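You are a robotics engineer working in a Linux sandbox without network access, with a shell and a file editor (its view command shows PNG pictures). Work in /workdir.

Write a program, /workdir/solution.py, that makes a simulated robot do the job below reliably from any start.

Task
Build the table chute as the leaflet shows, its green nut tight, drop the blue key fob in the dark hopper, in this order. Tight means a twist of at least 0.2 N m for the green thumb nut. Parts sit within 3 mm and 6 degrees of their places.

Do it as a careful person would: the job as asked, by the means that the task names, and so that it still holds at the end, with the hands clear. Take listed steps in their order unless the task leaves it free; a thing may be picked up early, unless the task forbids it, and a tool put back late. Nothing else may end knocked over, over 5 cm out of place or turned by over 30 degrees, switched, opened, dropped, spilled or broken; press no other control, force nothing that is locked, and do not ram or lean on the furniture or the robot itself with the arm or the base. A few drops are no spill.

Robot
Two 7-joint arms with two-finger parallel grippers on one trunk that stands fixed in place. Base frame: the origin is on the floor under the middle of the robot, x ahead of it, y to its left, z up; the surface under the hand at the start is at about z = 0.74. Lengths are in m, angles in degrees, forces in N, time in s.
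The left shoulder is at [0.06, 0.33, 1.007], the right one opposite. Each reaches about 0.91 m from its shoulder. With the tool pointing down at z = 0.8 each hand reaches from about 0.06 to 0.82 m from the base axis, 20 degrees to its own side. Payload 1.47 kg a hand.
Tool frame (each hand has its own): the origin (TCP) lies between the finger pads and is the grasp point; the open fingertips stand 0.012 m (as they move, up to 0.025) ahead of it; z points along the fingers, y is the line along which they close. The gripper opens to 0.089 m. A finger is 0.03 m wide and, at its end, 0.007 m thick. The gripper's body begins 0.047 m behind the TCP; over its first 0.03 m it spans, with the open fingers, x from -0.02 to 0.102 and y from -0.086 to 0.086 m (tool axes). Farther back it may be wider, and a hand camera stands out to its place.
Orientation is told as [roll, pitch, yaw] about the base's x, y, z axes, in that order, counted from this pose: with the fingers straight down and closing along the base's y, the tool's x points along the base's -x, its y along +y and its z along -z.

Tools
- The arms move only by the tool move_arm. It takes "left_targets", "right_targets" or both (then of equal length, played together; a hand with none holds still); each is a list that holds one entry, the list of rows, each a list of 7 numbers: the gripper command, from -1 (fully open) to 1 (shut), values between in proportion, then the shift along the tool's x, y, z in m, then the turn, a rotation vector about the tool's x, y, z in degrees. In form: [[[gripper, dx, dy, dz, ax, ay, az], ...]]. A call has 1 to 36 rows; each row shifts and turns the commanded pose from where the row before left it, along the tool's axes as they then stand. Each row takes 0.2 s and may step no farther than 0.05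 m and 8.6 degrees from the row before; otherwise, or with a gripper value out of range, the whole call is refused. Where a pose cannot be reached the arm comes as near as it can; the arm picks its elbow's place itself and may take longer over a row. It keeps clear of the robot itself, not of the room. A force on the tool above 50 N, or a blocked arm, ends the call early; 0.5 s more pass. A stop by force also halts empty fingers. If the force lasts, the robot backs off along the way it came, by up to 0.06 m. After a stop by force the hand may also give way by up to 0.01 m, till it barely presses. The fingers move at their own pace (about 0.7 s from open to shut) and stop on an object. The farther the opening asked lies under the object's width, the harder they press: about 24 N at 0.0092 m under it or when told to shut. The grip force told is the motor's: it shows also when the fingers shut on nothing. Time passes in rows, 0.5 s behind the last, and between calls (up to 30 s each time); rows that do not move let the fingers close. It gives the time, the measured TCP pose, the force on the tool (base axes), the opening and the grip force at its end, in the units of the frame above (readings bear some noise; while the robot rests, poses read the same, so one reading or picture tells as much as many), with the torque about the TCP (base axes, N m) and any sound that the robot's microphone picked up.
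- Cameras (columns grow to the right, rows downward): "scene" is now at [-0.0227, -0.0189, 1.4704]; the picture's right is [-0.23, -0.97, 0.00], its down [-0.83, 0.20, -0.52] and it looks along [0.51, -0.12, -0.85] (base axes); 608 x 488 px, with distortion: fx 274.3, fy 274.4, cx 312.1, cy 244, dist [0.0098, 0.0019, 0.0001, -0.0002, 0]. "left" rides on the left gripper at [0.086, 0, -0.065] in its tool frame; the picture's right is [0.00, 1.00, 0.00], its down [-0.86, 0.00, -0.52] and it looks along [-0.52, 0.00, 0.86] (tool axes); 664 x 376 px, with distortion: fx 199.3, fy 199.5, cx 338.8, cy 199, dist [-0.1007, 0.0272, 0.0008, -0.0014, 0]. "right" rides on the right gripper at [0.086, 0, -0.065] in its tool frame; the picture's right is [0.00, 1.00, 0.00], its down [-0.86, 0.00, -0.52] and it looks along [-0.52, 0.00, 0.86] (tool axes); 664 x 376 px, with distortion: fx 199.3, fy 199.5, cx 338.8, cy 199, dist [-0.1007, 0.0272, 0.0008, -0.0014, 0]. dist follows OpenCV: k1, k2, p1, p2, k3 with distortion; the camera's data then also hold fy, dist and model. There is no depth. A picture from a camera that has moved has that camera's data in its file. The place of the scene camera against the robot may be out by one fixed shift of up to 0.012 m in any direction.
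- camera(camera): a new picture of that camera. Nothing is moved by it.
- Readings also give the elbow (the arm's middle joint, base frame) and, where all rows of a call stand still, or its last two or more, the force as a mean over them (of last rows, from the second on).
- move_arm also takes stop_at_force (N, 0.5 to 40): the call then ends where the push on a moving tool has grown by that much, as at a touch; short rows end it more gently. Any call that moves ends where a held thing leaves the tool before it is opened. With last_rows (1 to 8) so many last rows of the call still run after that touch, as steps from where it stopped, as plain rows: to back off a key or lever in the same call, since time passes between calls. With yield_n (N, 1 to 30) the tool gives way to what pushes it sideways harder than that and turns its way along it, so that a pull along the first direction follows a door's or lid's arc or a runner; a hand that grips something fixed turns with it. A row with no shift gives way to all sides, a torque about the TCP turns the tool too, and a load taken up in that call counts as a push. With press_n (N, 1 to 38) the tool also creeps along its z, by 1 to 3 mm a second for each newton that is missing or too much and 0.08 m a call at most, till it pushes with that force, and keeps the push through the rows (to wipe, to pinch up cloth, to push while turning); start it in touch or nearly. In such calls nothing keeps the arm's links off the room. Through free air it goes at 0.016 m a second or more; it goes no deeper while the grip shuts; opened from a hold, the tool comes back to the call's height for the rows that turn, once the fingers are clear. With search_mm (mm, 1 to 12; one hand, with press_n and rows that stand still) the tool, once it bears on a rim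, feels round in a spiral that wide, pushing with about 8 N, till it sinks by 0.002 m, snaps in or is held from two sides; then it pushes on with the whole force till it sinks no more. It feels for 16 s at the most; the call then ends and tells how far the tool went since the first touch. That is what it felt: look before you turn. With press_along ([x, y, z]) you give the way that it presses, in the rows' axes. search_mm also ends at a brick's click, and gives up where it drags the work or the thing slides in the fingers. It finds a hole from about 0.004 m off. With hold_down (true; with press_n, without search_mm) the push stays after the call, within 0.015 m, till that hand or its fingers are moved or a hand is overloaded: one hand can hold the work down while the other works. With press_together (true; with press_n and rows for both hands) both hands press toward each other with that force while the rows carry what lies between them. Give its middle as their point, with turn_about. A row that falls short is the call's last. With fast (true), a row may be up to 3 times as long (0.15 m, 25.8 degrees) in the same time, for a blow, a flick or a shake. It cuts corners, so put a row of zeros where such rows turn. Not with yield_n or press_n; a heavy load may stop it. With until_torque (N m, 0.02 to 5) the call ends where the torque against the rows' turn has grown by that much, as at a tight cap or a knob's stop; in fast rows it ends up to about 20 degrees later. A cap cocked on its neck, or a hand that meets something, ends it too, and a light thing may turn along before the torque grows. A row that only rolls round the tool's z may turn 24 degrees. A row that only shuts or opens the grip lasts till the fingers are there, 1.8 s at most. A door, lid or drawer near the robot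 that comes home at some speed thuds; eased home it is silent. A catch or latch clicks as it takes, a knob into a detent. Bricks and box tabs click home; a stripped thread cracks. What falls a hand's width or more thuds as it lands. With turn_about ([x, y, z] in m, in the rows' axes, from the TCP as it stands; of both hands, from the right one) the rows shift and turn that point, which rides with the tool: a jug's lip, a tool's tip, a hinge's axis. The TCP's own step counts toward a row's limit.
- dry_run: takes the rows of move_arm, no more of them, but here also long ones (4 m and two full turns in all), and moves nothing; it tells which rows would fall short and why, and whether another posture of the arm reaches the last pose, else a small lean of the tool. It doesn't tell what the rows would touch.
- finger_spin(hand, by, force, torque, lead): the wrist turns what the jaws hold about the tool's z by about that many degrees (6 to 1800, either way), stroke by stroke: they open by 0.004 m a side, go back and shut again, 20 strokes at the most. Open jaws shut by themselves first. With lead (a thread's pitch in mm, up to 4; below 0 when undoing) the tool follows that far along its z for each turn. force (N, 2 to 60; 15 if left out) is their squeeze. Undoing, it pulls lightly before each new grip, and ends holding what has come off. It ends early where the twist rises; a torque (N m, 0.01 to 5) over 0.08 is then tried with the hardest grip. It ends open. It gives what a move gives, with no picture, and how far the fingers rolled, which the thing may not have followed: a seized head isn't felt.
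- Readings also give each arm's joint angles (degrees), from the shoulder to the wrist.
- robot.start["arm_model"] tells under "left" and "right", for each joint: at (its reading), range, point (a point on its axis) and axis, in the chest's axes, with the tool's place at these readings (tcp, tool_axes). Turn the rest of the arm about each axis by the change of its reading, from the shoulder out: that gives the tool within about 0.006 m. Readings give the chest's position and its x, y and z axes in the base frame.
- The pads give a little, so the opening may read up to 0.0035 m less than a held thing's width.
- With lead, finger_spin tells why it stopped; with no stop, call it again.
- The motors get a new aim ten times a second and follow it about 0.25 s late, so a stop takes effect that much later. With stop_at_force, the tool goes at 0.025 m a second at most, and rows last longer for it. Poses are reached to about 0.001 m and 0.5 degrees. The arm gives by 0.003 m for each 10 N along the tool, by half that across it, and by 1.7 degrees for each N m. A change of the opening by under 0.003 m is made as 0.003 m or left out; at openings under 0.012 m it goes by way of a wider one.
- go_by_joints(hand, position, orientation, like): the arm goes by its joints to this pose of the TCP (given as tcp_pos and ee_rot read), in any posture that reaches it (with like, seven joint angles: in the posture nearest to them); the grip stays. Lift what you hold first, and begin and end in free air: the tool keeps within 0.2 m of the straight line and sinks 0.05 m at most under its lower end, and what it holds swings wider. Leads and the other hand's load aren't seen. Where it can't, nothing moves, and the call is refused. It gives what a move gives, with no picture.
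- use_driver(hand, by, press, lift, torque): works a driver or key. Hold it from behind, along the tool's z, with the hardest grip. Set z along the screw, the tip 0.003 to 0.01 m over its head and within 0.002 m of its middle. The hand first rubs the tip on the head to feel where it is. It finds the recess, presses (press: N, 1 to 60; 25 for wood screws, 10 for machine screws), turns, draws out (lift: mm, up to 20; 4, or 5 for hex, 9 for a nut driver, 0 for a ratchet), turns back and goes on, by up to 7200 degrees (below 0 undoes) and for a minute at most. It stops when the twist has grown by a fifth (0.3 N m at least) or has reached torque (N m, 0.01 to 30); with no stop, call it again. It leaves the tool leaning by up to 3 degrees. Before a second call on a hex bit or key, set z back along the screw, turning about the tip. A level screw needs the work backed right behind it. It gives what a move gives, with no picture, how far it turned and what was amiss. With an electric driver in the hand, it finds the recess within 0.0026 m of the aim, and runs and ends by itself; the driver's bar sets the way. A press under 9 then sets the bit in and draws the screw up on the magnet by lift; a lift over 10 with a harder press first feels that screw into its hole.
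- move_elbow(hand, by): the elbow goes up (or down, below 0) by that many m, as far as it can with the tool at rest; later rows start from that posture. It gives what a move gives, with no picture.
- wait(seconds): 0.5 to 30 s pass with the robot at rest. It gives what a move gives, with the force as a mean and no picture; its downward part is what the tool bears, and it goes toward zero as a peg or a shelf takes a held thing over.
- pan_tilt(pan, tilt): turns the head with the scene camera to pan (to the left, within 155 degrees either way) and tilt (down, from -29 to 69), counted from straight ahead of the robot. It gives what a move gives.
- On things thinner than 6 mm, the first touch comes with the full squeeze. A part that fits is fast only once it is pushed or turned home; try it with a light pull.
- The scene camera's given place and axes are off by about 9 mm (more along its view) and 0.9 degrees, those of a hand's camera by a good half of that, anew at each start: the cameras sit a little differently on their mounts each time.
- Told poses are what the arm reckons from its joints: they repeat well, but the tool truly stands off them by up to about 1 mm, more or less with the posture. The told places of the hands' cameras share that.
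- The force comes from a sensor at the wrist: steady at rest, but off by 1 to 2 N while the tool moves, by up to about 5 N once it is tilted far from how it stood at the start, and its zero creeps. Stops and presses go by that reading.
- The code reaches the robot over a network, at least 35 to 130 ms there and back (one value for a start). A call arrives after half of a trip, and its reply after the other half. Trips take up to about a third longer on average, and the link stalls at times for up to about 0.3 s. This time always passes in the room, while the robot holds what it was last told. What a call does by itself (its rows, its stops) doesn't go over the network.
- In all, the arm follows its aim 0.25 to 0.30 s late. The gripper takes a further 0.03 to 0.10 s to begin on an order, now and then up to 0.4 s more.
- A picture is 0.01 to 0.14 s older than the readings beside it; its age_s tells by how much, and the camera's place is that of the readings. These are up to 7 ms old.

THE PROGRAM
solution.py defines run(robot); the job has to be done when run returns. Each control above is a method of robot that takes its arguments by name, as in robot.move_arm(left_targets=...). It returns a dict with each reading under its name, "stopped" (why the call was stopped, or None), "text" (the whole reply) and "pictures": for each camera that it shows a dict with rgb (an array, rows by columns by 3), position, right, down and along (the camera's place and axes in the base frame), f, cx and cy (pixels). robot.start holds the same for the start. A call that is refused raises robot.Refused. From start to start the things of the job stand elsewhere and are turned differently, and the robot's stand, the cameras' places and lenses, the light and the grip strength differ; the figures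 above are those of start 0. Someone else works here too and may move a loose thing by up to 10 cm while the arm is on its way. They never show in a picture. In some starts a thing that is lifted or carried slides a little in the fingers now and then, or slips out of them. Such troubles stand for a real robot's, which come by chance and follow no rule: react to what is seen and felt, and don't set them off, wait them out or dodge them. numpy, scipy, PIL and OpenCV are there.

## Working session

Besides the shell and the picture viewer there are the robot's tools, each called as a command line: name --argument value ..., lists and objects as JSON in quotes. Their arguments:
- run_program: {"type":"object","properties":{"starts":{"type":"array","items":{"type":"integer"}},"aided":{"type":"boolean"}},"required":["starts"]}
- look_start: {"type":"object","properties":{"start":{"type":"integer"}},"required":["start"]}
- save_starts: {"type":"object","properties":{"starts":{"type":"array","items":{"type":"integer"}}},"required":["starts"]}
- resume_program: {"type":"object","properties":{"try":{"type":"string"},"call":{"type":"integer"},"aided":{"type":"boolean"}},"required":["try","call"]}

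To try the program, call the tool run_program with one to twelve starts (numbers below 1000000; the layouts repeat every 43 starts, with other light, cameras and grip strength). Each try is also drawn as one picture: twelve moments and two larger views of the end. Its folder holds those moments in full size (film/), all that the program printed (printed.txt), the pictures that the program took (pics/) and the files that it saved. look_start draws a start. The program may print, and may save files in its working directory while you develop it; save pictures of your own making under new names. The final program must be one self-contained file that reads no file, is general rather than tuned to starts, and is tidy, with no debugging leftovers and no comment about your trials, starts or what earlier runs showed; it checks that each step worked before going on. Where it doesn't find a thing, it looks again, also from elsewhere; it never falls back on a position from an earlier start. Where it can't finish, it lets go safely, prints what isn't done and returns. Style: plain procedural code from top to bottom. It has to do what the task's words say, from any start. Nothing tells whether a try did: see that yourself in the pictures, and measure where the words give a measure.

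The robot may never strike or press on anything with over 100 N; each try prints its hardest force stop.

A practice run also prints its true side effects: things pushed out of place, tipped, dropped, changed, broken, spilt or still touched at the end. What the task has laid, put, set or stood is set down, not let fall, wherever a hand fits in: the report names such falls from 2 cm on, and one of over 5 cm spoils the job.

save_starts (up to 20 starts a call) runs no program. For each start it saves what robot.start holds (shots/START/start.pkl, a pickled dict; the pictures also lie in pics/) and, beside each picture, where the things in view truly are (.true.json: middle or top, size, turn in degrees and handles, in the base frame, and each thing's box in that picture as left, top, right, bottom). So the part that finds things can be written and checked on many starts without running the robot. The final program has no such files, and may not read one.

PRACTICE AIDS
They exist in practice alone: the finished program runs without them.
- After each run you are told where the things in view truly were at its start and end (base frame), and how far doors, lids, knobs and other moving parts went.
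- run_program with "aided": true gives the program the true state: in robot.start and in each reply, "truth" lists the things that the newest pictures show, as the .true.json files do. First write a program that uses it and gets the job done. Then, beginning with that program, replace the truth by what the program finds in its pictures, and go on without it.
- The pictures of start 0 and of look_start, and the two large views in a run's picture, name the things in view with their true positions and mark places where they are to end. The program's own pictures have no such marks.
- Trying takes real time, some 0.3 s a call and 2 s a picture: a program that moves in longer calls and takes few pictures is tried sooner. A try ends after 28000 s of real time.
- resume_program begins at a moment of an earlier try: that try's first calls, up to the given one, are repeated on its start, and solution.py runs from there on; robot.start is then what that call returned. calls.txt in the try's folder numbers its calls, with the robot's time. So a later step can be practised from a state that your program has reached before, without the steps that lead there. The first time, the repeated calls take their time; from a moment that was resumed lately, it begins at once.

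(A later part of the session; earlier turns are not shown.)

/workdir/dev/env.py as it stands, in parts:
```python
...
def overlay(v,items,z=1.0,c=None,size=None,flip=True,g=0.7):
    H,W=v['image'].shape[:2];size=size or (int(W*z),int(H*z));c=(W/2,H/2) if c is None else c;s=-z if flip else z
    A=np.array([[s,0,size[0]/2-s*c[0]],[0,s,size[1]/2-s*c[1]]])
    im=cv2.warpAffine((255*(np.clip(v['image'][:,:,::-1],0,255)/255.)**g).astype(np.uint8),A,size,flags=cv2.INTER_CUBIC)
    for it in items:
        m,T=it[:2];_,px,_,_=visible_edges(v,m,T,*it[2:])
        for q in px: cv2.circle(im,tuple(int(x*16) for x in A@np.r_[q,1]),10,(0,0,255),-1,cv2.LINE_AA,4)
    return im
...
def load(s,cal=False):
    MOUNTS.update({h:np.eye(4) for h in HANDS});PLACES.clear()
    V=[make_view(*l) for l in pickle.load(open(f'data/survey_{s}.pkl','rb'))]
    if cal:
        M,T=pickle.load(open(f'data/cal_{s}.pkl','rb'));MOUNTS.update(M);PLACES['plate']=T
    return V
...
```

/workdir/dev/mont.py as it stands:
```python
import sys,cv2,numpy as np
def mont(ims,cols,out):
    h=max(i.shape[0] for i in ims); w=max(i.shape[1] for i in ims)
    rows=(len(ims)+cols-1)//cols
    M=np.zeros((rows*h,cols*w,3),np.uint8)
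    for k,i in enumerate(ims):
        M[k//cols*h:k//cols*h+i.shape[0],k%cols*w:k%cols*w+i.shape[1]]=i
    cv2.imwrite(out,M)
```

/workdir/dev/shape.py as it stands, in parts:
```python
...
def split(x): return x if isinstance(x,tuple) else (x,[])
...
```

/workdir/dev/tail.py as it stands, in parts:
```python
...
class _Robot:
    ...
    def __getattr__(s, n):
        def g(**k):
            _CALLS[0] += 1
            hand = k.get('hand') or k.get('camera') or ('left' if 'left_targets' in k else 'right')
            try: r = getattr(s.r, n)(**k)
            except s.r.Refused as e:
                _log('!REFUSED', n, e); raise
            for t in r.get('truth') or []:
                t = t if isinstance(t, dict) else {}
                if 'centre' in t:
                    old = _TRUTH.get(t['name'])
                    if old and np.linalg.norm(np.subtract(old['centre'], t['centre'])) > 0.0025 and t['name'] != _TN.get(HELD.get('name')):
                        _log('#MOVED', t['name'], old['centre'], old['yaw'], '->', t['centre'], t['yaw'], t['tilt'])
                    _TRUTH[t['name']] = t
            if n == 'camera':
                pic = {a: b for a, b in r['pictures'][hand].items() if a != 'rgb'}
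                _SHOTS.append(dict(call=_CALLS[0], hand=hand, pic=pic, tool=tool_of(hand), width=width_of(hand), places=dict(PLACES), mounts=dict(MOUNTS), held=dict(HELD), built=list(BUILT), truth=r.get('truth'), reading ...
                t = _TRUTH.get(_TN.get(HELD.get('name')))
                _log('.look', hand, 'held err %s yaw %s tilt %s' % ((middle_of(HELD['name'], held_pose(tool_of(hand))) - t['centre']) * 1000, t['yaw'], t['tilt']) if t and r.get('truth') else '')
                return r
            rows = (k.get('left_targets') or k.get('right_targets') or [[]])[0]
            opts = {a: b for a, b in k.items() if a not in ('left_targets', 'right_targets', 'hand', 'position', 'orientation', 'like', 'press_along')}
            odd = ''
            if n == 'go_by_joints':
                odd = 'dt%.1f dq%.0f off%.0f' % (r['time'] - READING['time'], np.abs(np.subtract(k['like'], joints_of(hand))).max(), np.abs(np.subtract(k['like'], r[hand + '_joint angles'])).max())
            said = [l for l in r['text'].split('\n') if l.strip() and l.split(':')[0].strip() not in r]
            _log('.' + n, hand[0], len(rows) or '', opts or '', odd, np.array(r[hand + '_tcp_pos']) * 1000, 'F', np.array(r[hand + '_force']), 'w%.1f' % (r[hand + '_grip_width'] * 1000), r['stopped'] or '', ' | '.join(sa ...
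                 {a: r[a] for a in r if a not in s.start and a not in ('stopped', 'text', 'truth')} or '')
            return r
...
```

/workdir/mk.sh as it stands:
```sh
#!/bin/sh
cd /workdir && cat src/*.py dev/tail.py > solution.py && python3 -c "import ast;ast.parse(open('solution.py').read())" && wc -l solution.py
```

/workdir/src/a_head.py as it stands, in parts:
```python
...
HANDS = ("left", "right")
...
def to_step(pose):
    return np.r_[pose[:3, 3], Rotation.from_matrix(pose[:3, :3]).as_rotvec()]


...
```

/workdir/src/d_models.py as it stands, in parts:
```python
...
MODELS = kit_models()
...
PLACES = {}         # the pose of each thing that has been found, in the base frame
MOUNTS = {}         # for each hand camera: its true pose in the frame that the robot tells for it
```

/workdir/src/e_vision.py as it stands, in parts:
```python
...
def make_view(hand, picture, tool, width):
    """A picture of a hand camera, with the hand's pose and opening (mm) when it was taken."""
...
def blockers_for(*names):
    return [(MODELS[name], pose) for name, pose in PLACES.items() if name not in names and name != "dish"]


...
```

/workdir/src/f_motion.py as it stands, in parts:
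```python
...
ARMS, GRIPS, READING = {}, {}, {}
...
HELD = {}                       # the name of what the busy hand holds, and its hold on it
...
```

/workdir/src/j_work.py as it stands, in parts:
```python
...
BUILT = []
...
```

```bash
cd /workdir; cut -c1-330 runs/008_start0/dev.txt | grep -v "route_to\|find " | sed -n '18,175p'
```

```text
  11   12.2        .go_by_joints l   dt2.0 dq65 off1 [ 268.9  550.8 1130.5] F [ 0.   0.2 -0.1] w88.8   
  11   14.2      = park True  
  12   14.2      .move_arm r 1   [ 269.8 -550.1 1130. ] F [-0.2 -0.2  0. ] w88.8   {'left_mean force': [0.02, 0.22, -0.02], 'right_mean force': [-0.05, -0.11, 0.05], "right joints allow a turn about the tool's z of": [360.0, -90.0]}
  13   15.0      .go_by_joints r   dt6.0 dq267 off0 [ 389.5 -481.7 1079.6] F [ 0.1 -0.2  0. ] w88.8   
  14   21.0      .look right 
  15   21.0      .go_by_joints r   dt2.4 dq84 off7 [ 522.8 -504.4 1080.1] F [ 0.1 -0.3  0.2] w88.8   
  16   23.4      .look right 
  17   23.4      .go_by_joints r   dt2.3 dq72 off0 [ 552.7 -367.  1080.2] F [-0.2  0.1  0.3] w88.8   
  18   25.7      .look right 
  19   25.7      .go_by_joints r   dt2.4 dq82 off1 [ 422.1 -331.7 1079.5] F [0.4 0.3 0. ] w88.8   
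  20   28.1      .look right 
  20   28.1    = look_round [4]  
  20   28.1  = survey [8]  
  20   28.1  find_everything [10]
  20   28.1  = find_everything None  cpu35
  20   28.1  best_move short pillar [640.5 -29.5 740. ] y4 [8] 0.032
  20   28.1  = best_move <short pillar right c1.6 w20 tilt 10/10 cam 4/-90 open 40/40>  cpu2
  20   28.1  take  <short pillar right c1.6 w20 tilt 10/10 cam 4/-90 open 40/40>
  21   28.1    .move_arm r 1   [ 422.5 -331.7 1079.7] F [-0.2  0.   0.1] w39.7   {'left_mean force': [0.2, 0.21, -0.03], 'right_mean force': [-0.17, -0.03, 0.1], "right joints allow a turn about the tool's z of": [360.0, -60.0]}
  22   59.3    .go_by_joints r   dt3.6 dq140 off2 [642.6 -29.3 887.7] F [-0.2  0.3  0. ] w39.7   
  23   62.9    .look right 
  23   62.9    follow short pillar view
  23   62.9    = follow True  short pillar[ 0.2 -0.1 -0.   0.   0.   3.8] 
  24   62.9    .move_arm r 3 {'stop_at_force': 6}  [643.5 -29.6 805.9] F [-0.2  0.4  0.2] w39.7   {"right joints allow a turn about the tool's z of": [170.0, -210.0]}
  25   66.8    .move_arm r 1   [643.3 -29.6 805.7] F [-0.3  0.5  0.4] w20.0   {'left_mean force': [0.19, 0.11, -0.06], 'right_mean force': [-0.18, 0.46, 0.25], "right joints allow a turn about the tool's z of": [170.0, -210.0]}
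  26   68.0    .move_arm r 3   [644.1 -29.7 847.4] F [-0.1  0.  -0.3] w20.0   {"right joints allow a turn about the tool's z of": [170.0, -210.0]}
  26   69.3  = take True  
  26   69.3  put  <short pillar right c1.6 w20 tilt 10/10 cam 0/-90 open 40/40>
  27   69.3    .go_by_joints r   dt2.6 dq88 off3 [ 441.4 -174.4  886.3] F [-0.5  0.1  0. ] w20.0   
  28   71.9    .move_arm r 1   [ 441.6 -173.4  846.4] F [-0.3  0.  -0.5] w20.0   {"right joints allow a turn about the tool's z of": [80.0, -270.0]}
  29   72.7    .look right held err [ 0.6  0.2 -1.5] yaw 90.0 tilt 1
  29   72.7    follow_held view
  29   72.7    = follow_held 0.544  held[-0.8  0.6  0.   0.  -0.1 -0. ] 
  29   72.7    follow_plate view [1]
  29   72.7    = follow_plate True  plate[-1.5  0.5  0.  -0.   0.   0. ] 
  30   72.7    .move_arm r 1   [ 440.2 -174.4  840.7] F [-0.4 -0.5 -0.1] w20.0   {"right joints allow a turn about the tool's z of": [70.0, -270.0]}
  31   73.5    .move_arm r 8 {'stop_at_force': 5}  [ 440.2 -173.9  813.5] F [-0.2  0.   0.6] w20.0 stopped in row 8 (right hand): the force on the tool changed by as much as was asked; the commanded pose now lies on the row's line, as far along as the tool got  {"right joints allow a turn about the tool's z of": [80.0, -270.0], 
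  32   75.9    .move_arm r 5 {'press_n': 14}  [ 440.8 -173.6  813.1] F [-4.7 -1.9 13.3] w20.0   {'left_mean force': [0.13, 0.19, 0.11], 'right_mean force': [-4.83, -1.64, 12.49], "right joints allow a turn about the tool's z of": [80.0, -270.0]}
  33   77.5    .look right held err [ 0.3  0.6 -1.7] yaw 90.0 tilt 0
  34   77.5    .move_arm r 1   [ 440.5 -173.7  813.2] F [-0.2 -0.1  0.1] w40.0   {'left_mean force': [0.19, 0.12, 0.07], 'right_mean force': [-0.31, 0.07, 0.17], "right joints allow a turn about the tool's z of": [80.0, -270.0]}
  35   79.4    .move_arm r 4   [ 439.7 -188.2  886.5] F [-0.8  0.4  0. ] w40.0   {"right joints allow a turn about the tool's z of": [80.0, -270.0]}
  36   80.8    .look right 
  36   80.8  = put None  
  36   80.8  best_move medium pillar [566.  216.7 746. ] y-108 [8] 0.032
  36   80.8  = best_move <medium pillar left c0.7 w20 tilt 0/0 cam 72/-90 open 40/40>  
  36   80.8  take  <medium pillar left c0.7 w20 tilt 0/0 cam 72/-90 open 40/40>
  36   80.8    park  right
  37   80.8      .go_by_joints r   dt3.1 dq48 off0 [ 270.1 -549.8 1130.1] F [-0.3 -0.2  0.3] w40.0   
  37   83.9    = park True  
  38   83.9    .move_arm l 1   [ 269.5  550.  1130.4] F [0.2 0.  0. ] w39.7   {'left_mean force': [0.21, 0.01, -0.04], 'right_mean force': [-0.06, -0.01, 0.04], "left joints allow a turn about the tool's z of": [360.0, -150.0]}
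  39   85.0    .go_by_joints l   dt1.7 dq44 off1 [565.6 215.7 928.1] F [ 0.  -0.3 -0.2] w39.7   
  40   86.7    .look left 
  40   86.7    follow medium pillar view
  40   86.7    = follow True  medium pillar[ 0.2 -2.2 -0.  -0.  -0.   0.4] 
  41   86.7    .move_arm l 3 {'stop_at_force': 6}  [567.3 214.9 850.5] F [ 0.7  0.  -0.1] w39.7   {"left joints allow a turn about the tool's z of": [300.0, -90.0]}
  42   90.5    .move_arm l 1   [567.4 214.9 850.5] F [0.1 0.5 0.4] w20.0   {'left_mean force': [0.24, 0.38, 0.27], 'right_mean force': [-0.13, 0.02, -0.02], "left joints allow a turn about the tool's z of": [300.0, -90.0]}
  43   91.7    .move_arm l 3   [566.1 215.2 889.3] F [ 0.2  0.1 -0.6] w20.0   {"left joints allow a turn about the tool's z of": [270.0, -90.0]}
  43   92.8  = take True  
  43   92.8  put  <medium pillar left c0.7 w20 tilt 0/0 cam -180/-90 open 40/40>
  44   92.8    .move_arm l 3   [ 565.7  215.2 1008. ] F [-0.2 -0.4 -0.6] w20.0   {"left joints allow a turn about the tool's z of": [260.0, -90.0]}
  45   94.6    .go_by_joints l   dt3.2 dq126 off6 [ 439.8 -104.2 1163. ] F [ 0.3 -0.2 -0.2] w20.0   
  46   97.8    .move_arm l 7   [ 440.1 -103.5  883.1] F [0.2 0.1 0.2] w20.0   {"left joints allow a turn about the tool's z of": [170.0, -250.0]}
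  47   99.8    .look left held err [-0.8  0.3  2. ] yaw 90.0 tilt 1
  47   99.8    follow_held view
  47   99.8    = follow_held 0.000  held[ 0.  0.  0.  0. -0.  0.] 
  47   99.8    follow_plate view [1]
  47   99.8    = follow_plate True  plate[ 0.1  0.1  0.   0.   0.  -0.4] 
  48   99.8    .move_arm l 1   [ 440.3 -103.3  875.2] F [ 0.2  0.1 -0.3] w20.0   {"left joints allow a turn about the tool's z of": [160.0, -250.0]}
  49  100.7    .move_arm l 8 {'stop_at_force': 5}  [ 439.7 -103.7  869.8] F [-0.1  0.3 -0.6] w20.0 stopped in row 4 (left hand): the force on the tool changed by as much as was asked; the commanded pose now lies on the row's line, as far along as the tool got  {"left joints allow a turn about the tool's z of": [160.0, -250.0], '
  50  102.1    .look left held err [-0.4  0.6  1.7] yaw 90.0 tilt 0
  51  102.1    .move_arm l 5 {'press_n': 14, 'search_mm': 5}  [ 440.4 -103.7  852.1] F [0.1 0.3 1. ] w20.0 stopped in row 5 (left hand): it sank and bears again, or is held from two sides; the commanded pose is now the measured one  {'left_mean force': [-0.86, 1.67, 5.79], 'right_mean force': [-0.22, 0.13, 0.18], "left joints al
  52  105.6    .move_arm l 5 {'press_n': 14}  [ 441.2 -104.6  852.2] F [-4.2  5.2 14.4] w20.0   {'left_mean force': [-3.29, 4.31, 11.65], 'right_mean force': [-0.22, 0.16, 0.21], "left joints allow a turn about the tool's z of": [170.0, -250.0]}
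  53  107.2    .look left held err [0.1 0.2 1.1] yaw 90.0 tilt 1
  54  107.2    .move_arm l 1   [ 441.  -104.5  852.4] F [0.2 0.3 0. ] w40.0   {'left_mean force': [0.2, 0.28, 0.13], 'right_mean force': [-0.1, 0.32, 0.18], "left joints allow a turn about the tool's z of": [160.0, -250.0]}
  55  108.8    .move_arm l 4   [ 440.7 -103.9  923.6] F [ 0.2  0.2 -0.2] w40.0   {"left joints allow a turn about the tool's z of": [160.0, -250.0]}
  56  110.2    .look left 
  56  110.2  = put None  
  56  110.2  best_move tall pillar [580.7 272.8 746. ] y-105 [8] 0.032
  56  110.2  = best_move <tall pillar left c0.4 w20 tilt 0/0 cam 75/180 open 40/40>  
  56  110.2  take  <tall pillar left c0.4 w20 tilt 0/0 cam 75/180 open 40/40>
  57  110.2    .move_arm l 1   [ 440.8 -104.   923.4] F [ 0.2  0.  -0.1] w40.0   {'left_mean force': [0.22, 0.1, -0.08], 'right_mean force': [-0.04, 0.26, 0.18], "left joints allow a turn about the tool's z of": [160.0, -250.0]}
  58  111.4    .move_arm l 3   [ 440.1 -103.1 1042.8] F [ 0.   0.1 -0.4] w40.0   {"left joints allow a turn about the tool's z of": [140.0, -220.0]}
  59  112.6    .go_by_joints l   dt3.2 dq122 off5 [ 580.3  272.9 1011.9] F [0.2 0.1 0. ] w40.0   
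  60  115.8    .move_arm l 1   [581.9 273.1 973.9] F [ 0.1 -0.2  0.6] w40.0   {"left joints allow a turn about the tool's z of": [260.0, -90.0]}
  61  116.5    .look left 
  61  116.5    follow tall pillar view
  61  116.5    = follow True  tall pillar[ 1.  -0.4  0.   0.   0.   0.4] 
  62  116.5    .move_arm l 3 {'stop_at_force': 6}  [580.6 272.4 890.4] F [0.3 0.1 0.2] w40.0   {"left joints allow a turn about the tool's z of": [290.0, -100.0]}
  63  120.5    .move_arm l 1   [580.6 272.4 890.5] F [0.2 0.1 0.4] w20.0   {'left_mean force': [0.3, 0.15, 0.31], 'right_mean force': [-0.16, 0.1, 0.14], "left joints allow a turn about the tool's z of": [290.0, -100.0]}
  64  121.6    .move_arm l 3   [581.4 272.3 931.8] F [ 0.3  0.  -1.3] w20.0   {"left joints allow a turn about the tool's z of": [260.0, -90.0]}
  64  122.8  = take True  
  64  122.8  put  <tall pillar left c0.4 w20 tilt 0/0 cam -180/180 open 40/40>
  65  122.8    .go_by_joints l   dt5.4 dq218 off2 [ 441.3  -37.  1045.9] F [ 0.3  0.2 -0.8] w20.0   
  66  128.2    .move_arm l 3   [441.  -36.5 924.9] F [ 0.1  0.3 -0.7] w20.0   {"left joints allow a turn about the tool's z of": [40.0, -320.0]}
  67  129.5    .look left held err [ 2.  -0.6 -1.7] yaw 0.0 tilt 0
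  67  129.5    follow_held view
  67  129.5    = follow_held 0.000  held[ 0. -0. -0.  0. -0. -0.] 
  67  129.5    follow_plate view [1]
  67  129.5    = follow_plate True  plate[ 1.5 -0.6  0.  -0.   0.   0.6] 
  68  129.5    .move_arm l 1   [440.9 -37.8 920.2] F [ 0.3  0.1 -0.5] w20.0   {"left joints allow a turn about the tool's z of": [40.0, -320.0]}
  69  130.4    .move_arm l 8 {'stop_at_force': 5}  [441.7 -37.3 892.8] F [0.2 0.  0.7] w20.0 stopped in row 8 (left hand): the force on the tool changed by as much as was asked; the commanded pose now lies on the row's line, as far along as the tool got  {"left joints allow a turn about the tool's z of": [40.0, -320.0], 'stopped
  70  132.8    .move_arm l 5 {'press_n': 14}  [442.3 -38.2 892.4] F [-1.5  3.  13. ] w20.0   {'left_mean force': [-1.29, 2.55, 10.92], 'right_mean force': [-0.18, 0.0, 0.0], "left joints allow a turn about the tool's z of": [40.0, -320.0]}
  71  134.4    .look left held err [ 2.2 -0.1 -1.2] yaw 0.0 tilt 1
  72  134.4    .move_arm l 1   [442.  -37.8 892.4] F [0.2 0.1 0.3] w40.0   {'left_mean force': [0.15, 0.14, 0.45], 'right_mean force': [-0.29, 0.0, 0.07], "left joints allow a turn about the tool's z of": [40.0, -320.0]}
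  73  135.8    .move_arm l 5   [440.7 -37.4 964.2] F [0.2 0.  0.1] w40.0   {"left joints allow a turn about the tool's z of": [40.0, -310.0]}
  74  137.4    .look left 
  74  137.4  = put None  
  74  137.4  best_move low section [411.   65.3 740. ] y-103 [1] 0.027
  74  137.4  = best_move <low section left c0.3 w56 tilt 0/0 cam 77/90 open 76/76>  
  74  137.4  take  <low section left c0.3 w56 tilt 0/0 cam 77/90 open 76/76>
  75  137.4    .move_arm l 1   [440.7 -37.5 963.7] F [0.3 0.1 0.1] w75.2   {'left_mean force': [0.2, 0.16, 0.07], 'right_mean force': [-0.31, 0.1, 0.07], "left joints allow a turn about the tool's z of": [40.0, -310.0]}
  76  139.5    .move_arm l 1   [ 441.1  -36.9 1002.9] F [0.3 0.1 0.1] w75.2   {"left joints allow a turn about the tool's z of": [40.0, -310.0]}
  77  141.2    .go_by_joints l   dt6.4 dq249 off7 [410.8  65.1 952.2] F [0.4 0.  0. ] w75.2   
  78  147.6    .move_arm l 2   [411.2  65.6 874.2] F [0.3 0.  0.4] w75.2   {"left joints allow a turn about the tool's z of": [280.0, -60.0]}
  79  148.5    .look left 
  79  148.5    follow low section view
  79  148.5    = follow True  low section[-0.6 -1.2 -0.   0.  -0.  -0.6] 
  80  148.5    .move_arm l 3 {'stop_at_force': 6}  [409.6  64.  791.6] F [0.3 0.2 0.1] w75.2   {"left joints allow a turn about the tool's z of": [330.0, -70.0]}
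  81  152.4    .move_arm l 1   [409.6  64.  791.9] F [0.3 0.2 0.1] w56.0   {'left_mean force': [0.31, 0.14, 0.19], 'right_mean force': [-0.06, 0.08, 0.08], "left joints allow a turn about the tool's z of": [330.0, -70.0]}
  82  154.1    .move_arm l 3   [410.7  64.3 832.9] F [ 0.2  0.1 -0.3] w56.0   {"left joints allow a turn about the tool's z of": [290.0, -60.0]}
  82  155.3  = take True  
  82  155.3  put  <low section left c0.3 w56 tilt 0/0 cam -180/90 open 76/76>
  83  155.3    .move_arm l 4   [410.5  64.4 991.9] F [ 0.4  0.1 -0.8] w56.0   {"left joints allow a turn about the tool's z of": [290.0, -60.0]}
  84  156.9    .go_by_joints l   dt2.4 dq47 off1 [ 441.6 -170.9  958.9] F [ 0.2  0.2 -0.1] w56.0   
  85  159.3    .move_arm l 2   [ 441.7 -172.8  879.1] F [ 0.1  0.2 -0.3] w56.0   {"left joints allow a turn about the tool's z of": [340.0, -40.0]}
  86  161.1    .look left held err [-0.3 -1.9 -0.6] yaw -90.0 tilt 0
  86  161.1    follow_held view
  86  161.1    = follow_held 0.000  held[ 0. -0.  0.  0.  0.  0.] 
  86  161.1    follow_plate view [1]
  86  161.1    = follow_plate True  plate[-1.  -0.9  0.  -0.   0.   0. ] 
  87  161.1    .move_arm l 1   [ 440.1 -171.8  872.2] F [ 0.4  0.2 -0.3] w56.0   {"left joints allow a turn about the tool's z of": [350.0, -40.0]}
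  88  161.9    .move_arm l 7 {'stop_at_force': 5}  [ 440.4 -173.3  865.8] F [-0.1  0.2  0.7] w56.0 stopped in row 5 (left hand): the force on the tool changed by as much as was asked; the commanded pose now lies on the row's line, as far along as the tool got  {"left joints allow a turn about the tool's z of": [350.0, -40.0], 's
  89  163.4    .look left held err [-0.6 -1.3 -0.9] yaw -90.0 tilt 0
  90  163.4    .move_arm l 5 {'press_n': 14, 'search_mm': 5}  [ 441.  -180.4  851.4] F [0.  0.  1.2] w56.0 stopped in row 5 (left hand): it sank and bears again, or is held from two sides; the commanded pose is now the measured one  {'left_mean force': [-0.98, 0.69, 7.43], 'right_mean force': [-0.13, 0.13, 0.36], "left joints al
  91  181.7    .move_arm l 5 {'press_n': 14}  [ 441.7 -181.2  851.1] F [-3.3  3.3 14. ] w56.0   {'left_mean force': [-2.53, 2.71, 11.06], 'right_mean force': [-0.03, 0.1, 0.29], "left joints allow a turn about the tool's z of": [350.0, -40.0]}
  92  183.3    .look left held err [-0.4 -1.  -0.6] yaw -90.0 tilt 1
  93  183.3    .move_arm l 1   [ 441.3 -181.2  851.4] F [0.4 0.1 0.1] w76.0   {'left_mean force': [0.24, 0.0, 0.19], 'right_mean force': [-0.02, 0.09, 0.34], "left joints allow a turn about the tool's z of": [340.0, -40.0]}
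  94  185.4    .move_arm l 4   [ 441.2 -179.6  921.3] F [ 0.3  0.1 -0.2] w76.0   {"left joints allow a turn about the tool's z of": [340.0, -40.0]}
  95  186.7    .look left 
  95  186.7  = put None  
  95  186.7  best_move medium section [423.6 230.3 740. ] y-56 [1] 0.027
  95  186.7  = best_move <medium section left c0.3 w56 tilt 0/0 cam 124/90 open 76/76>  
  95  186.7  take  <medium section left c0.3 w56 tilt 0/0 cam 124/90 open 76/76>
  96  186.7    .move_arm l 1   [ 441.4 -179.8  921.4] F [ 0.5  0.  -0.1] w76.0   {'left_mean force': [0.49, 0.02, -0.04], 'right_mean force': [0.0, 0.12, 0.35], "left joints allow a turn about the tool's z of": [340.0, -40.0]}
  97  188.3    .move_arm l 3   [ 441.2 -179.4 1040.8] F [ 0.5 -0.1 -0.6] w76.0   {"left joints allow a turn about the tool's z of": [330.0, -30.0]}
  98  189.6    .go_by_joints l   dt2.4 dq85 off1 [423.6 230.9 956.9] F [0.3 0.3 0. ] w76.0   
  99  192.0    #MOVED medium slide section [0.424, 0.231, 0.777] -56.0 -> [0.419, 0.239, 0.778] -56.0 0
  99  192.0    .move_arm l 2   [422.6 229.2 877.5] F [0.2 0.  0.3] w76.0   {"left joints allow a turn about the tool's z of": [320.0, -40.0]}
 100  193.0    #MOVED medium slide section [0.419, 0.239, 0.778] -56.0 -> [0.415, 0.247, 0.778] -56.0 0
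 100  193.0    .look left 
 100  193.0    follow medium section view
 100  193.0    = follow False  
 100  193.0  = take False  
 100  193.0  best_move medium section [423.6 230.3 740. ] y-56 [1] 0.027
 100  193.0  = best_move <medium section left c0.3 w56 tilt 0/0 cam 124/90 open 76/76>  
 100  193.0  take  <medium section left c0.3 w56 tilt 0/0 cam 124/90 open 76/76>
 101  193.0    #MOVED medium slide section [0.415, 0.247, 0.778] -56.0 -> [0.388, 0.293, 0.777] -57.0 0
 101  193.0    .move_arm l 1   [422.5 229.2 877.5] F [0.3 0.1 0.1] w76.0   {'left_mean force': [0.34, 0.07, 0.04], 'right_mean force': [-0.08, 0.13, 0.21], "left joints allow a turn about the tool's z of": [320.0, -40.0]}
```

View /workdir/runs/008_start0/film.png

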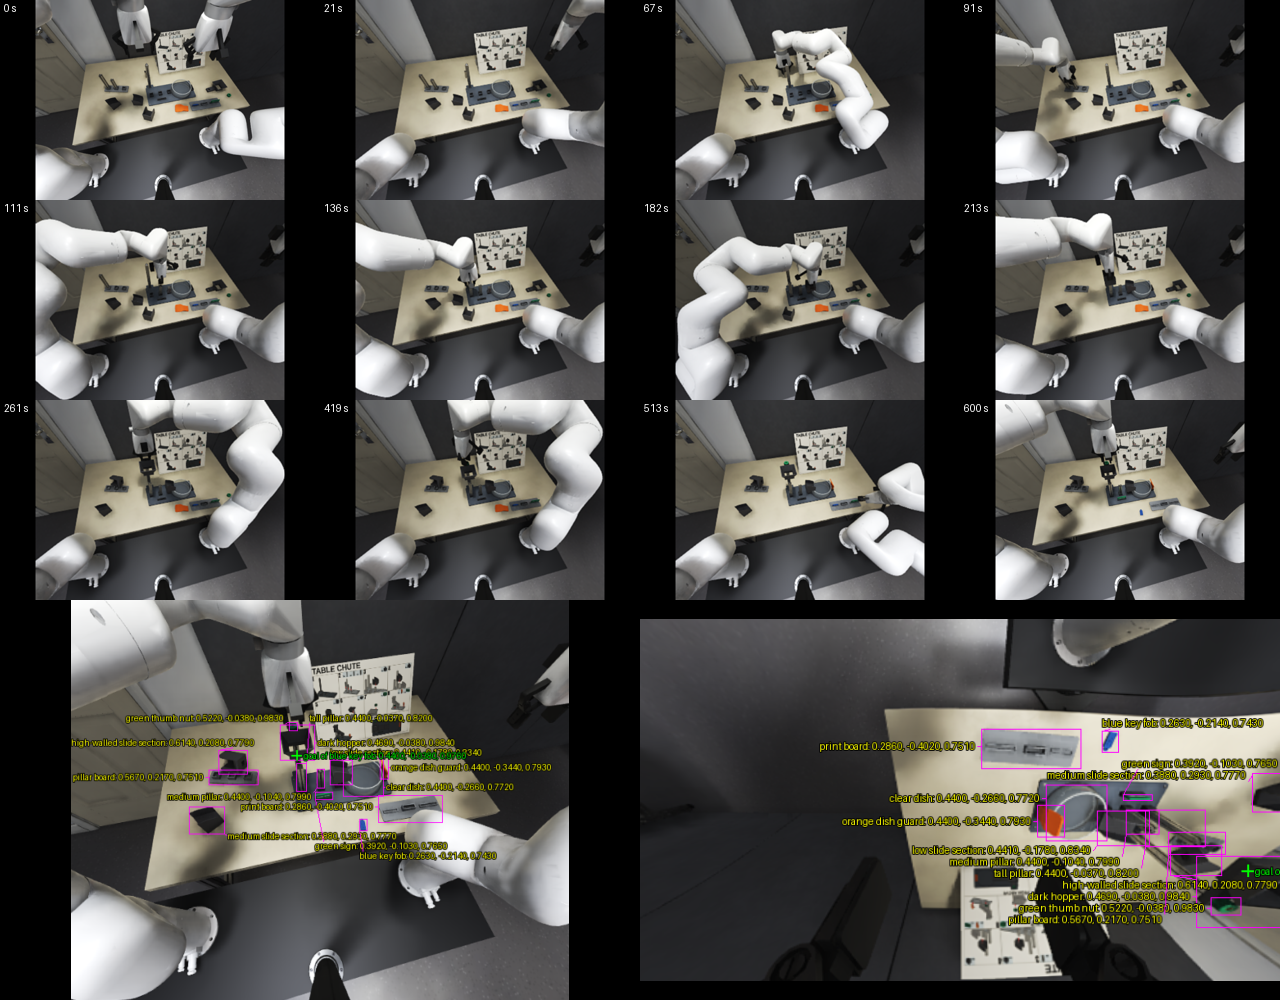

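```bash
cd /workdir && python3 - <<'E'
p='dev/tail.py';s=open(p).read()
s=s.replace("""r['stopped'] or '', ' | '.join(said)[:400],
                 {a: r[a] for a in r if a not in s.start and a not in ('stopped', 'text', 'truth')} or '')""","""(r['stopped'] or '').split('; the commanded')[0].replace('the force on the tool changed by as much as was asked', 'touch').replace('stopped in ', '').replace(' (%s hand)' % hand, ''), ' | '.join(said)[:400],
                 {a: r[a] for a in r if a not in s.start and a not in ('stopped', 'text', 'truth') and not any(w in a for w in ('mean force', 'joints allow', 'stopped in'))} or '')""")
open(p,'w').write(s)
E
grep -v "route_to\|find \|follow [a-z]* [a-z]* *view\|follow_[a-z]* view\|  best_move" runs/008_start0/dev.txt | sed -E "s/\{'left_mean force[^}]*joints allow[^]]*\],? ?/{/; s/\{\"[a-z]* joints allow[^]]*\],? ?/{/; s/; the commanded pose[^{]*//; s/'stopped in[^}]*//; s/\{\}//" | awk '$1>=104' | cut -c1-420 | grep -v "move_arm . [0-9]*   " 
```

```text
 106  197.6    .look left 
 106  197.6    = follow False  
 106  197.6  = take False  
 106  197.6  = best_move <high section left c0.6 w56 tilt 0/0 cam -29/-90 open 76/76>  
 106  197.6  take  <high section left c0.6 w56 tilt 0/0 cam -29/-90 open 76/76>
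 108  199.3    .go_by_joints l   dt3.1 dq116 off2 [287.    4.3 895.6] F [0.6 0.1 0.1] w76.0   
 109  202.4    .look left 
 109  202.4    = follow True  high section[-1.9  0.1  0.  -0.  -0.   0.9] 
 110  202.4    .move_arm l 3 {'stop_at_force': 6}  [284.7   5.4 816.4] F [0.5 0.  0.1] w76.0   
 112  209.1  = take True  
 112  209.1  put  <high section left c0.6 w56 tilt 0/0 cam -0/-90 open 76/76>
 114  210.2    .go_by_joints l   dt2.1 dq68 off1 [ 440.8  -38.7 1061.5] F [ 0.3 -0.1 -0.9] w56.0   
 116  213.3    .look left held err [-0.3  1.5  1.7] yaw -90.0 tilt 0
 116  213.3    = follow_held 0.000  held[-0. -0.  0.  0. -0.  0.] 
 116  213.3    = follow_plate True  plate[-0.5  0.6  0.  -0.  -0.  -0.3] 
 118  214.2    .move_arm l 7 {'stop_at_force': 5}  [440.4 -38.1 969.4] F [0.5 0.  0.2] w56.0 stopped in row 4 (left hand): the force on the tool changed by as much as was asked
 119  215.5    .look left held err [0.3 1.6 1. ] yaw -91.0 tilt 0
 120  215.5    .move_arm l 5 {'press_n': 14, 'search_mm': 5}  [435.4 -38.5 969.1] F [ 1.7 -0.2  6.8] w56.0   {'the left tool went since the first touch': [-0.0056, -0.0001, 0.0001]}
 121  232.7    .move_arm l 5 {'press_n': 14}  [436.  -39.9 968.9] F [ 1.7 -0.1 12.7] w56.0   
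 122  234.3    .look left held err [-0.5  2.3  0.5] yaw -90.0 tilt 1
 123  234.3    #MOVED tall pillar [0.439, -0.039, 0.821] 0.0 -> [0.44, -0.036, 0.82] 0.0 0
 123  234.3    #MOVED high-walled slide section [0.437, -0.041, 0.934] -90.0 -> [0.576, 0.204, 0.794] 174.0 70
 124  235.8    #MOVED high-walled slide section [0.576, 0.204, 0.794] 174.0 -> [0.614, 0.208, 0.779] 155.0 90
 125  237.2    .look left 
 125  237.2  = put None  
 125  237.2  = best_move <hopper right c1.9 w32 tilt 0/0 cam 95/-0 open 52/52>  
 125  237.2  take  <hopper right c1.9 w32 tilt 0/0 cam 95/-0 open 52/52>
 125  237.2    park  left
 126  237.2      .go_by_joints l   dt3.5 dq67 off1 [ 270.8  550.1 1130.3] F [ 0.5  0.  -0.2] w75.2   
 126  240.7    = park True  
 128  242.4    .go_by_joints r   dt4.7 dq196 off5 [ 397.7 -480.4  845.9] F [0.  0.3 0.1] w52.0   
 129  247.1    .look right 
 129  247.1    = follow True  hopper[ 0.3 -0.7  0.  -0.  -0.  -0.2] 
 130  247.1    .move_arm r 3 {'stop_at_force': 6}  [ 399.5 -481.7  766.5] F [-0.2  0.1  0.2] w52.0   
 132  253.8  = take True  
 132  253.8  put  <hopper right c1.9 w32 tilt 0/0 cam 90/-0 open 52/52>
 133  253.8    .go_by_joints r   dt3.9 dq152 off2 [ 520.4  -37.9 1067.4] F [ 0.3  0.  -0.7] w32.0   
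 135  259.3    .look right held err [-1.  -0.   0.5] yaw -91.0 tilt 0
 135  259.3    = follow_held 0.425  held[ 0.5  0.9 -0.   0.  -0.7  0. ] 
 135  259.3    = follow_plate True  plate[ 2.   0.2 -0.   0.  -0.   0. ] 
 137  260.9    .move_arm r 8 {'stop_at_force': 5}  [ 520.9  -37.2 1000.2] F [-0.4 -0.1 -0.6] w32.0 stopped in row 7 (right hand): the force on the tool changed by as much as was asked
 138  263.0    .look right held err [-1.2 -0.8  0.5] yaw -91.0 tilt 0
 139  263.0    .move_arm r 5 {'press_n': 14, 'search_mm': 5}  [520.5 -37.9 988.5] F [-0.8 -0.2  0.2] w32.0 stopped in row 5 (right hand): it sank and bears again, or is held from two sides{'the right tool went since the first touch': [-0.0001, -0.0009, -0.0002], }
 140  270.9    .move_arm r 5 {'press_n': 14}  [520.4 -37.8 988.4] F [-4.9 -3.1 13.4] w32.0   
 141  272.4    .look right held err [-0.6 -0.7 -0.1] yaw -90.0 tilt 1
 144  275.4    .look right 
 144  275.4  = put None  
 144  275.4  = best_move <nut right c3.1 w27 tilt 0/0 cam 103/15 open 47/47>  cpu3
 144  275.4  take  <nut right c3.1 w27 tilt 0/0 cam 103/15 open 47/47>
 147  280.2    .go_by_joints r   dt4.3 dq182 off5 [ 317.6 -609.9  846.2] F [0.1 0.5 0.3] w46.7   
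 148  284.5    .look right 
 148  284.5    = follow True  nut[ 0.   0.1  0.  -0.  -0.   3.5] 
 149  284.5    .move_arm r 3 {'stop_at_force': 6}  [ 317.7 -610.2  767.2] F [0.1 0.  0.1] w46.7   
 151  290.6  = take True  
 151  290.6  put  <nut right c3.1 w27 tilt 0/0 cam 105/15 open 47/47>
 152  290.6    .go_by_joints r   dt4.3 dq172 off3 [ 522.3  -37.4 1067.7] F [0.2 0.3 0. ] w27.2   
 154  295.8    .look right held err [-0.4  0.6  0.3] yaw -167.0 tilt 0
 154  295.8    = follow_held 0.489  held[ 0.3  1.   0.  -0.   0.4 -0. ] 
 154  295.8    = follow_plate True  plate[-0.   0.2 -0.   0.   0.  -0.2] 
 156  296.7    .move_arm r 5 {'stop_at_force': 5}  [ 521.6  -37.5 1009.3] F [-1.2 -1.2 -3.1] w27.2 stopped in row 5 (right hand): the force on the tool changed by as much as was asked
 157  298.3    .look right held err [ 0.1 -0.3 -0.1] yaw -165.0 tilt 0
 158  298.3    .finger_spin r  {'by': 1800, 'torque': 0.3, 'lead': 1.0}  [ 522.1  -37.5 1013.8] F [-0.1  0.1  0.2] w41.3   {'left_mean force': [0.37, 0.29, -0.31], 'right_mean force': [-0.09, 0.16, 0.21], 'fingers rolled': 1040.0, 'strokes': 7}
 159  359.8    .look right held err [-1.1  0.9  7.4] yaw -124.0 tilt 0
 160  359.8    .finger_spin r  {'by': 1800, 'torque': 0.3, 'lead': 1.0}  [ 522.3  -36.9 1013.1] F [-0.1  0.3  0.1] w41.3   {'left_mean force': [0.36, 0.45, -0.52], 'right_mean force': [-0.04, 0.13, 0.23], 'fingers rolled': 900.0, 'strokes': 6}
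 161  419.0    .look right held err [-0.6  1.4  8.7] yaw 57.0 tilt 0
 162  419.0    .finger_spin r  {'by': 1800, 'torque': 0.3, 'lead': 1.0}  [ 521.5  -37.6 1012.1] F [-0.2 -0.2  0.4] w40.8 the twist at the wrist rose to the torque asked for  {'left_mean force': [0.5, 0.38, -0.63], 'right_mean force': [-0.09, -0.04, 0.19], 'fingers rolled': 363.0, 'strokes': 5}
 163  461.9    .look right held err [ 0.2 -0.4  8.7] yaw 39.0 tilt 0
 164  461.9    .finger_spin r  {'by': 1800, 'torque': 0.3, 'lead': 1.0}  [ 521.7  -37.5 1012.1] F [ 0.1 -0.1  0.1] w40.0 the twist at the wrist rose to the torque asked for  {'left_mean force': [0.47, 0.43, -0.64], 'right_mean force': [0.09, 0.12, 0.15], 'fingers rolled': 1.0, 'strokes': 2}
 165  473.2    .look right held err [ 0.4 -0.3  8.7] yaw 38.0 tilt 0
 168  475.6    .look right 
 168  475.6  = put None  
 168  475.6  = best_move <guard right c6.1 w58 tilt 12/70 cam 75/90 open 78/78>  cpu1
 168  475.6  take  <guard right c6.1 w58 tilt 12/70 cam 75/90 open 78/78>
 171  479.0    .go_by_joints r   dt2.5 dq88 off0 [ 303.1 -191.4  965.5] F [0.3 0.3 0.1] w78.1   
 173  482.6    .look right 
 173  482.6    = follow True  guard[ 0.8  1.4 -0.3 -0.7 -1.7 -0.1] 
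 174  482.6    .move_arm r 3 {'stop_at_force': 6}  [ 296.5 -204.9  766.4] F [0.3 0.2 0.2] w78.1   
 176  489.3  = take True  
 176  489.3  put  <guard right c6.1 w58 tilt 70/70 cam 90/90 open 78/78>
 178  490.3    .go_by_joints r   dt3.4 dq106 off1 [ 440.6 -403.   939.4] F [-0.7 -0.4 -1. ] w57.9   
 180  495.0    .look right held err [0.6 1.7 0.9] yaw 179.0 tilt 2
 180  495.0    = follow_held 0.731  held[-2.3  1.7 -0.   0.  -0.8  0. ] 
 180  495.0    = follow_plate True  plate[-0.2 -0.7  0.   0.   0.   0.1] 
 182  495.9    .move_arm r 7 {'stop_at_force': 5}  [ 440.  -366.1  818.2] F [ 0.1 -0.6  0.7] w57.9 stopped in row 7 (right hand): the force on the tool changed by as much as was asked
 183  498.1    .move_arm r 5 {'press_n': 14}  [ 439.9 -366.2  817.9] F [-0.4 -1.4 13.9] w57.9   
 184  499.6    .look right held err [ 1.8  0.  -0.5] yaw 180.0 tilt 3
 185  499.6    #MOVED orange dish guard [0.44, -0.347, 0.793] 180.0 -> [0.44, -0.344, 0.793] -180.0 3
 187  502.4    .look right 
 187  502.4  = put None  
 187  502.4  = best_move <sign right c10.6 w60 tilt 30/30 cam 177/180 open 80/80>  cpu3
 187  502.4  take  <sign right c10.6 w60 tilt 30/30 cam 177/180 open 80/80>
 190  508.9    .go_by_joints r   dt4.4 dq185 off2 [ 232.9 -467.2  891.7] F [ 0.3 -0.5 -0.3] w81.3   
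 192  514.0    .look right 
 192  514.0    = follow True  sign[-0.5  0.7  0.  -0.   0.   0.7] 
 193  514.0    .move_arm r 3 {'stop_at_force': 6}  [ 271.9 -469.9  783.2] F [ 0.  -0.4 -0.3] w81.3   
 195  521.2  = take True  
 195  521.2  put  <sign right c10.6 w60 tilt 30/30 cam -90/180 open 80/80>
 197  524.0    !REFUSED go_by_joints it found no way there; nothing moved
 198  524.0    .look right held err [0.8 0.6 1. ] yaw -92.0 tilt 0
 198  524.0    = follow_held 0.652  held[ 0.1  1.1  0.   0.  -0.1  0. ] 
 198  524.0    = follow_plate True  plate[-0.7  0.5 -0.  -0.   0.   0.2] 
 201  536.7    .move_arm r 6 {'stop_at_force': 5}  [ 378.9 -105.   796.3] F [-0.1 -0.8  0.6] w60.0 stopped in row 3 (right hand): the force on the tool changed by as much as was asked
 202  538.0    .look right held err [0.8 1.1 0.7] yaw -90.0 tilt 0
 203  538.0    .move_arm r 5 {'press_n': 14, 'search_mm': 5}  [ 381.4 -103.8  783.9] F [ 1.7 -0.6  3.2] w60.0   {'the right tool went since the first touch': [0.001, -0.0003, -0.0016]}
 204  556.8    .move_arm r 5 {'press_n': 14}  [ 381.3 -103.8  783.7] F [-0.2 -2.2 13.4] w60.0   
 205  558.3    .look right held err [ 2.3  0.8 -0.8] yaw -90.0 tilt 2
 208  561.2    .look right 
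 208  561.2  = put None  
 208  561.2  = best_move <fob left c2.3 w6 tilt 0/0 cam -93/-180 open 26/26>  
 208  561.2  take  <fob left c2.3 w6 tilt 0/0 cam -93/-180 open 26/26>
 208  561.2    park  right
 210  564.5      .go_by_joints r   dt2.5 dq93 off4 [ 655.6 -177.8 1475.1] F [ 0.8 -1.2 -1.4] w80.0   
 211  567.0      .go_by_joints r   dt2.9 dq100 off1 [ 269.6 -549.9 1249.4] F [0.1 0.5 0.3] w80.0   
 212  571.1    = park True  
 215  574.6    .go_by_joints l   dt2.3 dq37 off5 [ 463.9  227.2 1237.4] F [ 0.6  0.2 -0.6] w25.3   
 216  576.9    .go_by_joints l   dt3.0 dq71 off2 [ 234.3 -166.1 1187.3] F [ 0.6  0.5 -0.3] w25.3   
 218  582.7    .look left 
 218  582.7    = follow True  fob[-1.1  0.2 -0.  -0.  -0.   0.2] 
 219  582.7    .move_arm l 3 {'stop_at_force': 6}  [ 289.4 -326.   778.2] F [ 0.7  0.4 -0.2] w25.3   
 221  588.9  = take True  
 221  588.9  put  <fob left c2.3 w6 tilt 0/0 cam 0/-180 open 26/26>
 223  589.8    .go_by_joints l   dt3.2 dq118 off4 [ 440.2  -37.3 1133.8] F [ 1.1  0.4 -0.5] w5.6   
 225  594.2    .look left held err [ 0.9 -0.1 -0.1] yaw -180.0 tilt 90
 225  594.2    = follow_held 0.000  held[ 0. -0.  0.  0. -0.  0.] 
 225  594.2    = follow_plate True  plate[ 0.5 -0.1 -0.  -0.   0.   0.1] 
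 227  595.0    .move_arm l 11 {'stop_at_force': 5}  [ 439.4  -38.1 1006.5] F [ 1.   0.5 -0.2] w5.6   
 228  597.8    #MOVED blue key fob [0.438, -0.038, 0.984] -180.0 -> [0.263, -0.21, 0.745] -7.0 5
 229  598.7    #MOVED blue key fob [0.263, -0.21, 0.745] -7.0 -> [0.263, -0.214, 0.743] -9.0 0
 230  600.1    .look left 
 230  600.1  = put None  
```

```bash
cd /workdir && cat >> dev/env.py <<'E'
def shots(run):
    "the logged looks of a run, by call number"
    d=glob.glob(f'runs/{run}*')[0] if not os.path.isdir(str(run)) else run
    return {s['call']:dict(s,dir=d) for s in pickle.load(open(d+'/shots.pkl','rb'))}
def restore(s):
    PLACES.clear();PLACES.update(s['places']);MOUNTS.update(s['mounts']);HELD.clear();HELD.update(s['held']);BUILT[:]=s['built'];READING.update(s['reading'])
    rgb=cv2.imread('%s/pics/%03d_%s.png'%(s['dir'],s['call'],s['hand']))[:,:,::-1]
    return make_view(s['hand'],dict(s['pic'],rgb=rgb),s['tool'],s['width'])
def grid(ims,n,path='view/a.png'):
    while len(ims)%n: ims.append(ims[0]*0)
    cv2.imwrite(path,np.vstack([np.hstack(ims[k:k+n]) for k in range(0,len(ims),n)]))
E
cat > dev/v1.py <<'E'
exec(open("dev/env.py").read())
S=shots('008_start0');print(list(S));ims=[]
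for c in map(int,sys.argv[1:]):
    v=restore(S[c]);print({h:(to_step(MOUNTS[h])*[1e3,1e3,1e3,57.3,57.3,57.3]).round(1) for h in HANDS}) if not ims else 0
    ims.append(overlay(v,[(MODELS['plate'],PLACES['plate'],blockers_for('plate'))],2.6,(338,165),(800,600),g=0.55))
grid(ims,2)
E
python3 dev/v1.py 135 144 154 187
```

```text
[4, 6, 8, 10, 14, 16, 18, 20, 23, 29, 33, 36, 40, 47, 50, 53, 56, 61, 67, 71, 74, 79, 86, 89, 92, 95, 100, 103, 106, 109, 116, 119, 122, 125, 129, 135, 138, 141, 144, 148, 154, 157, 159, 161, 163, 165, 168, 173, 180, 184, 187, 192, 198, 202, 205, 208, 218, 225, 230][ WARN:0@0.464] global loadsave.cpp:275 findDecoder imread_('runs/008_start0/pics/135_right.png'): can't open/read file: check file path/integrity
Traceback (most recent call last):
  File "/workdir/dev/v1.py", line 4, in <module>
    v=restore(S[c]);print({h:(to_step(MOUNTS[h])*[1e3,1e3,1e3,57.3,57.3,57.3]).round(1) for h in HANDS}) if not ims else 0
  File "<string>", line 56, in restore
TypeError: 'NoneType' object is not subscriptable
```

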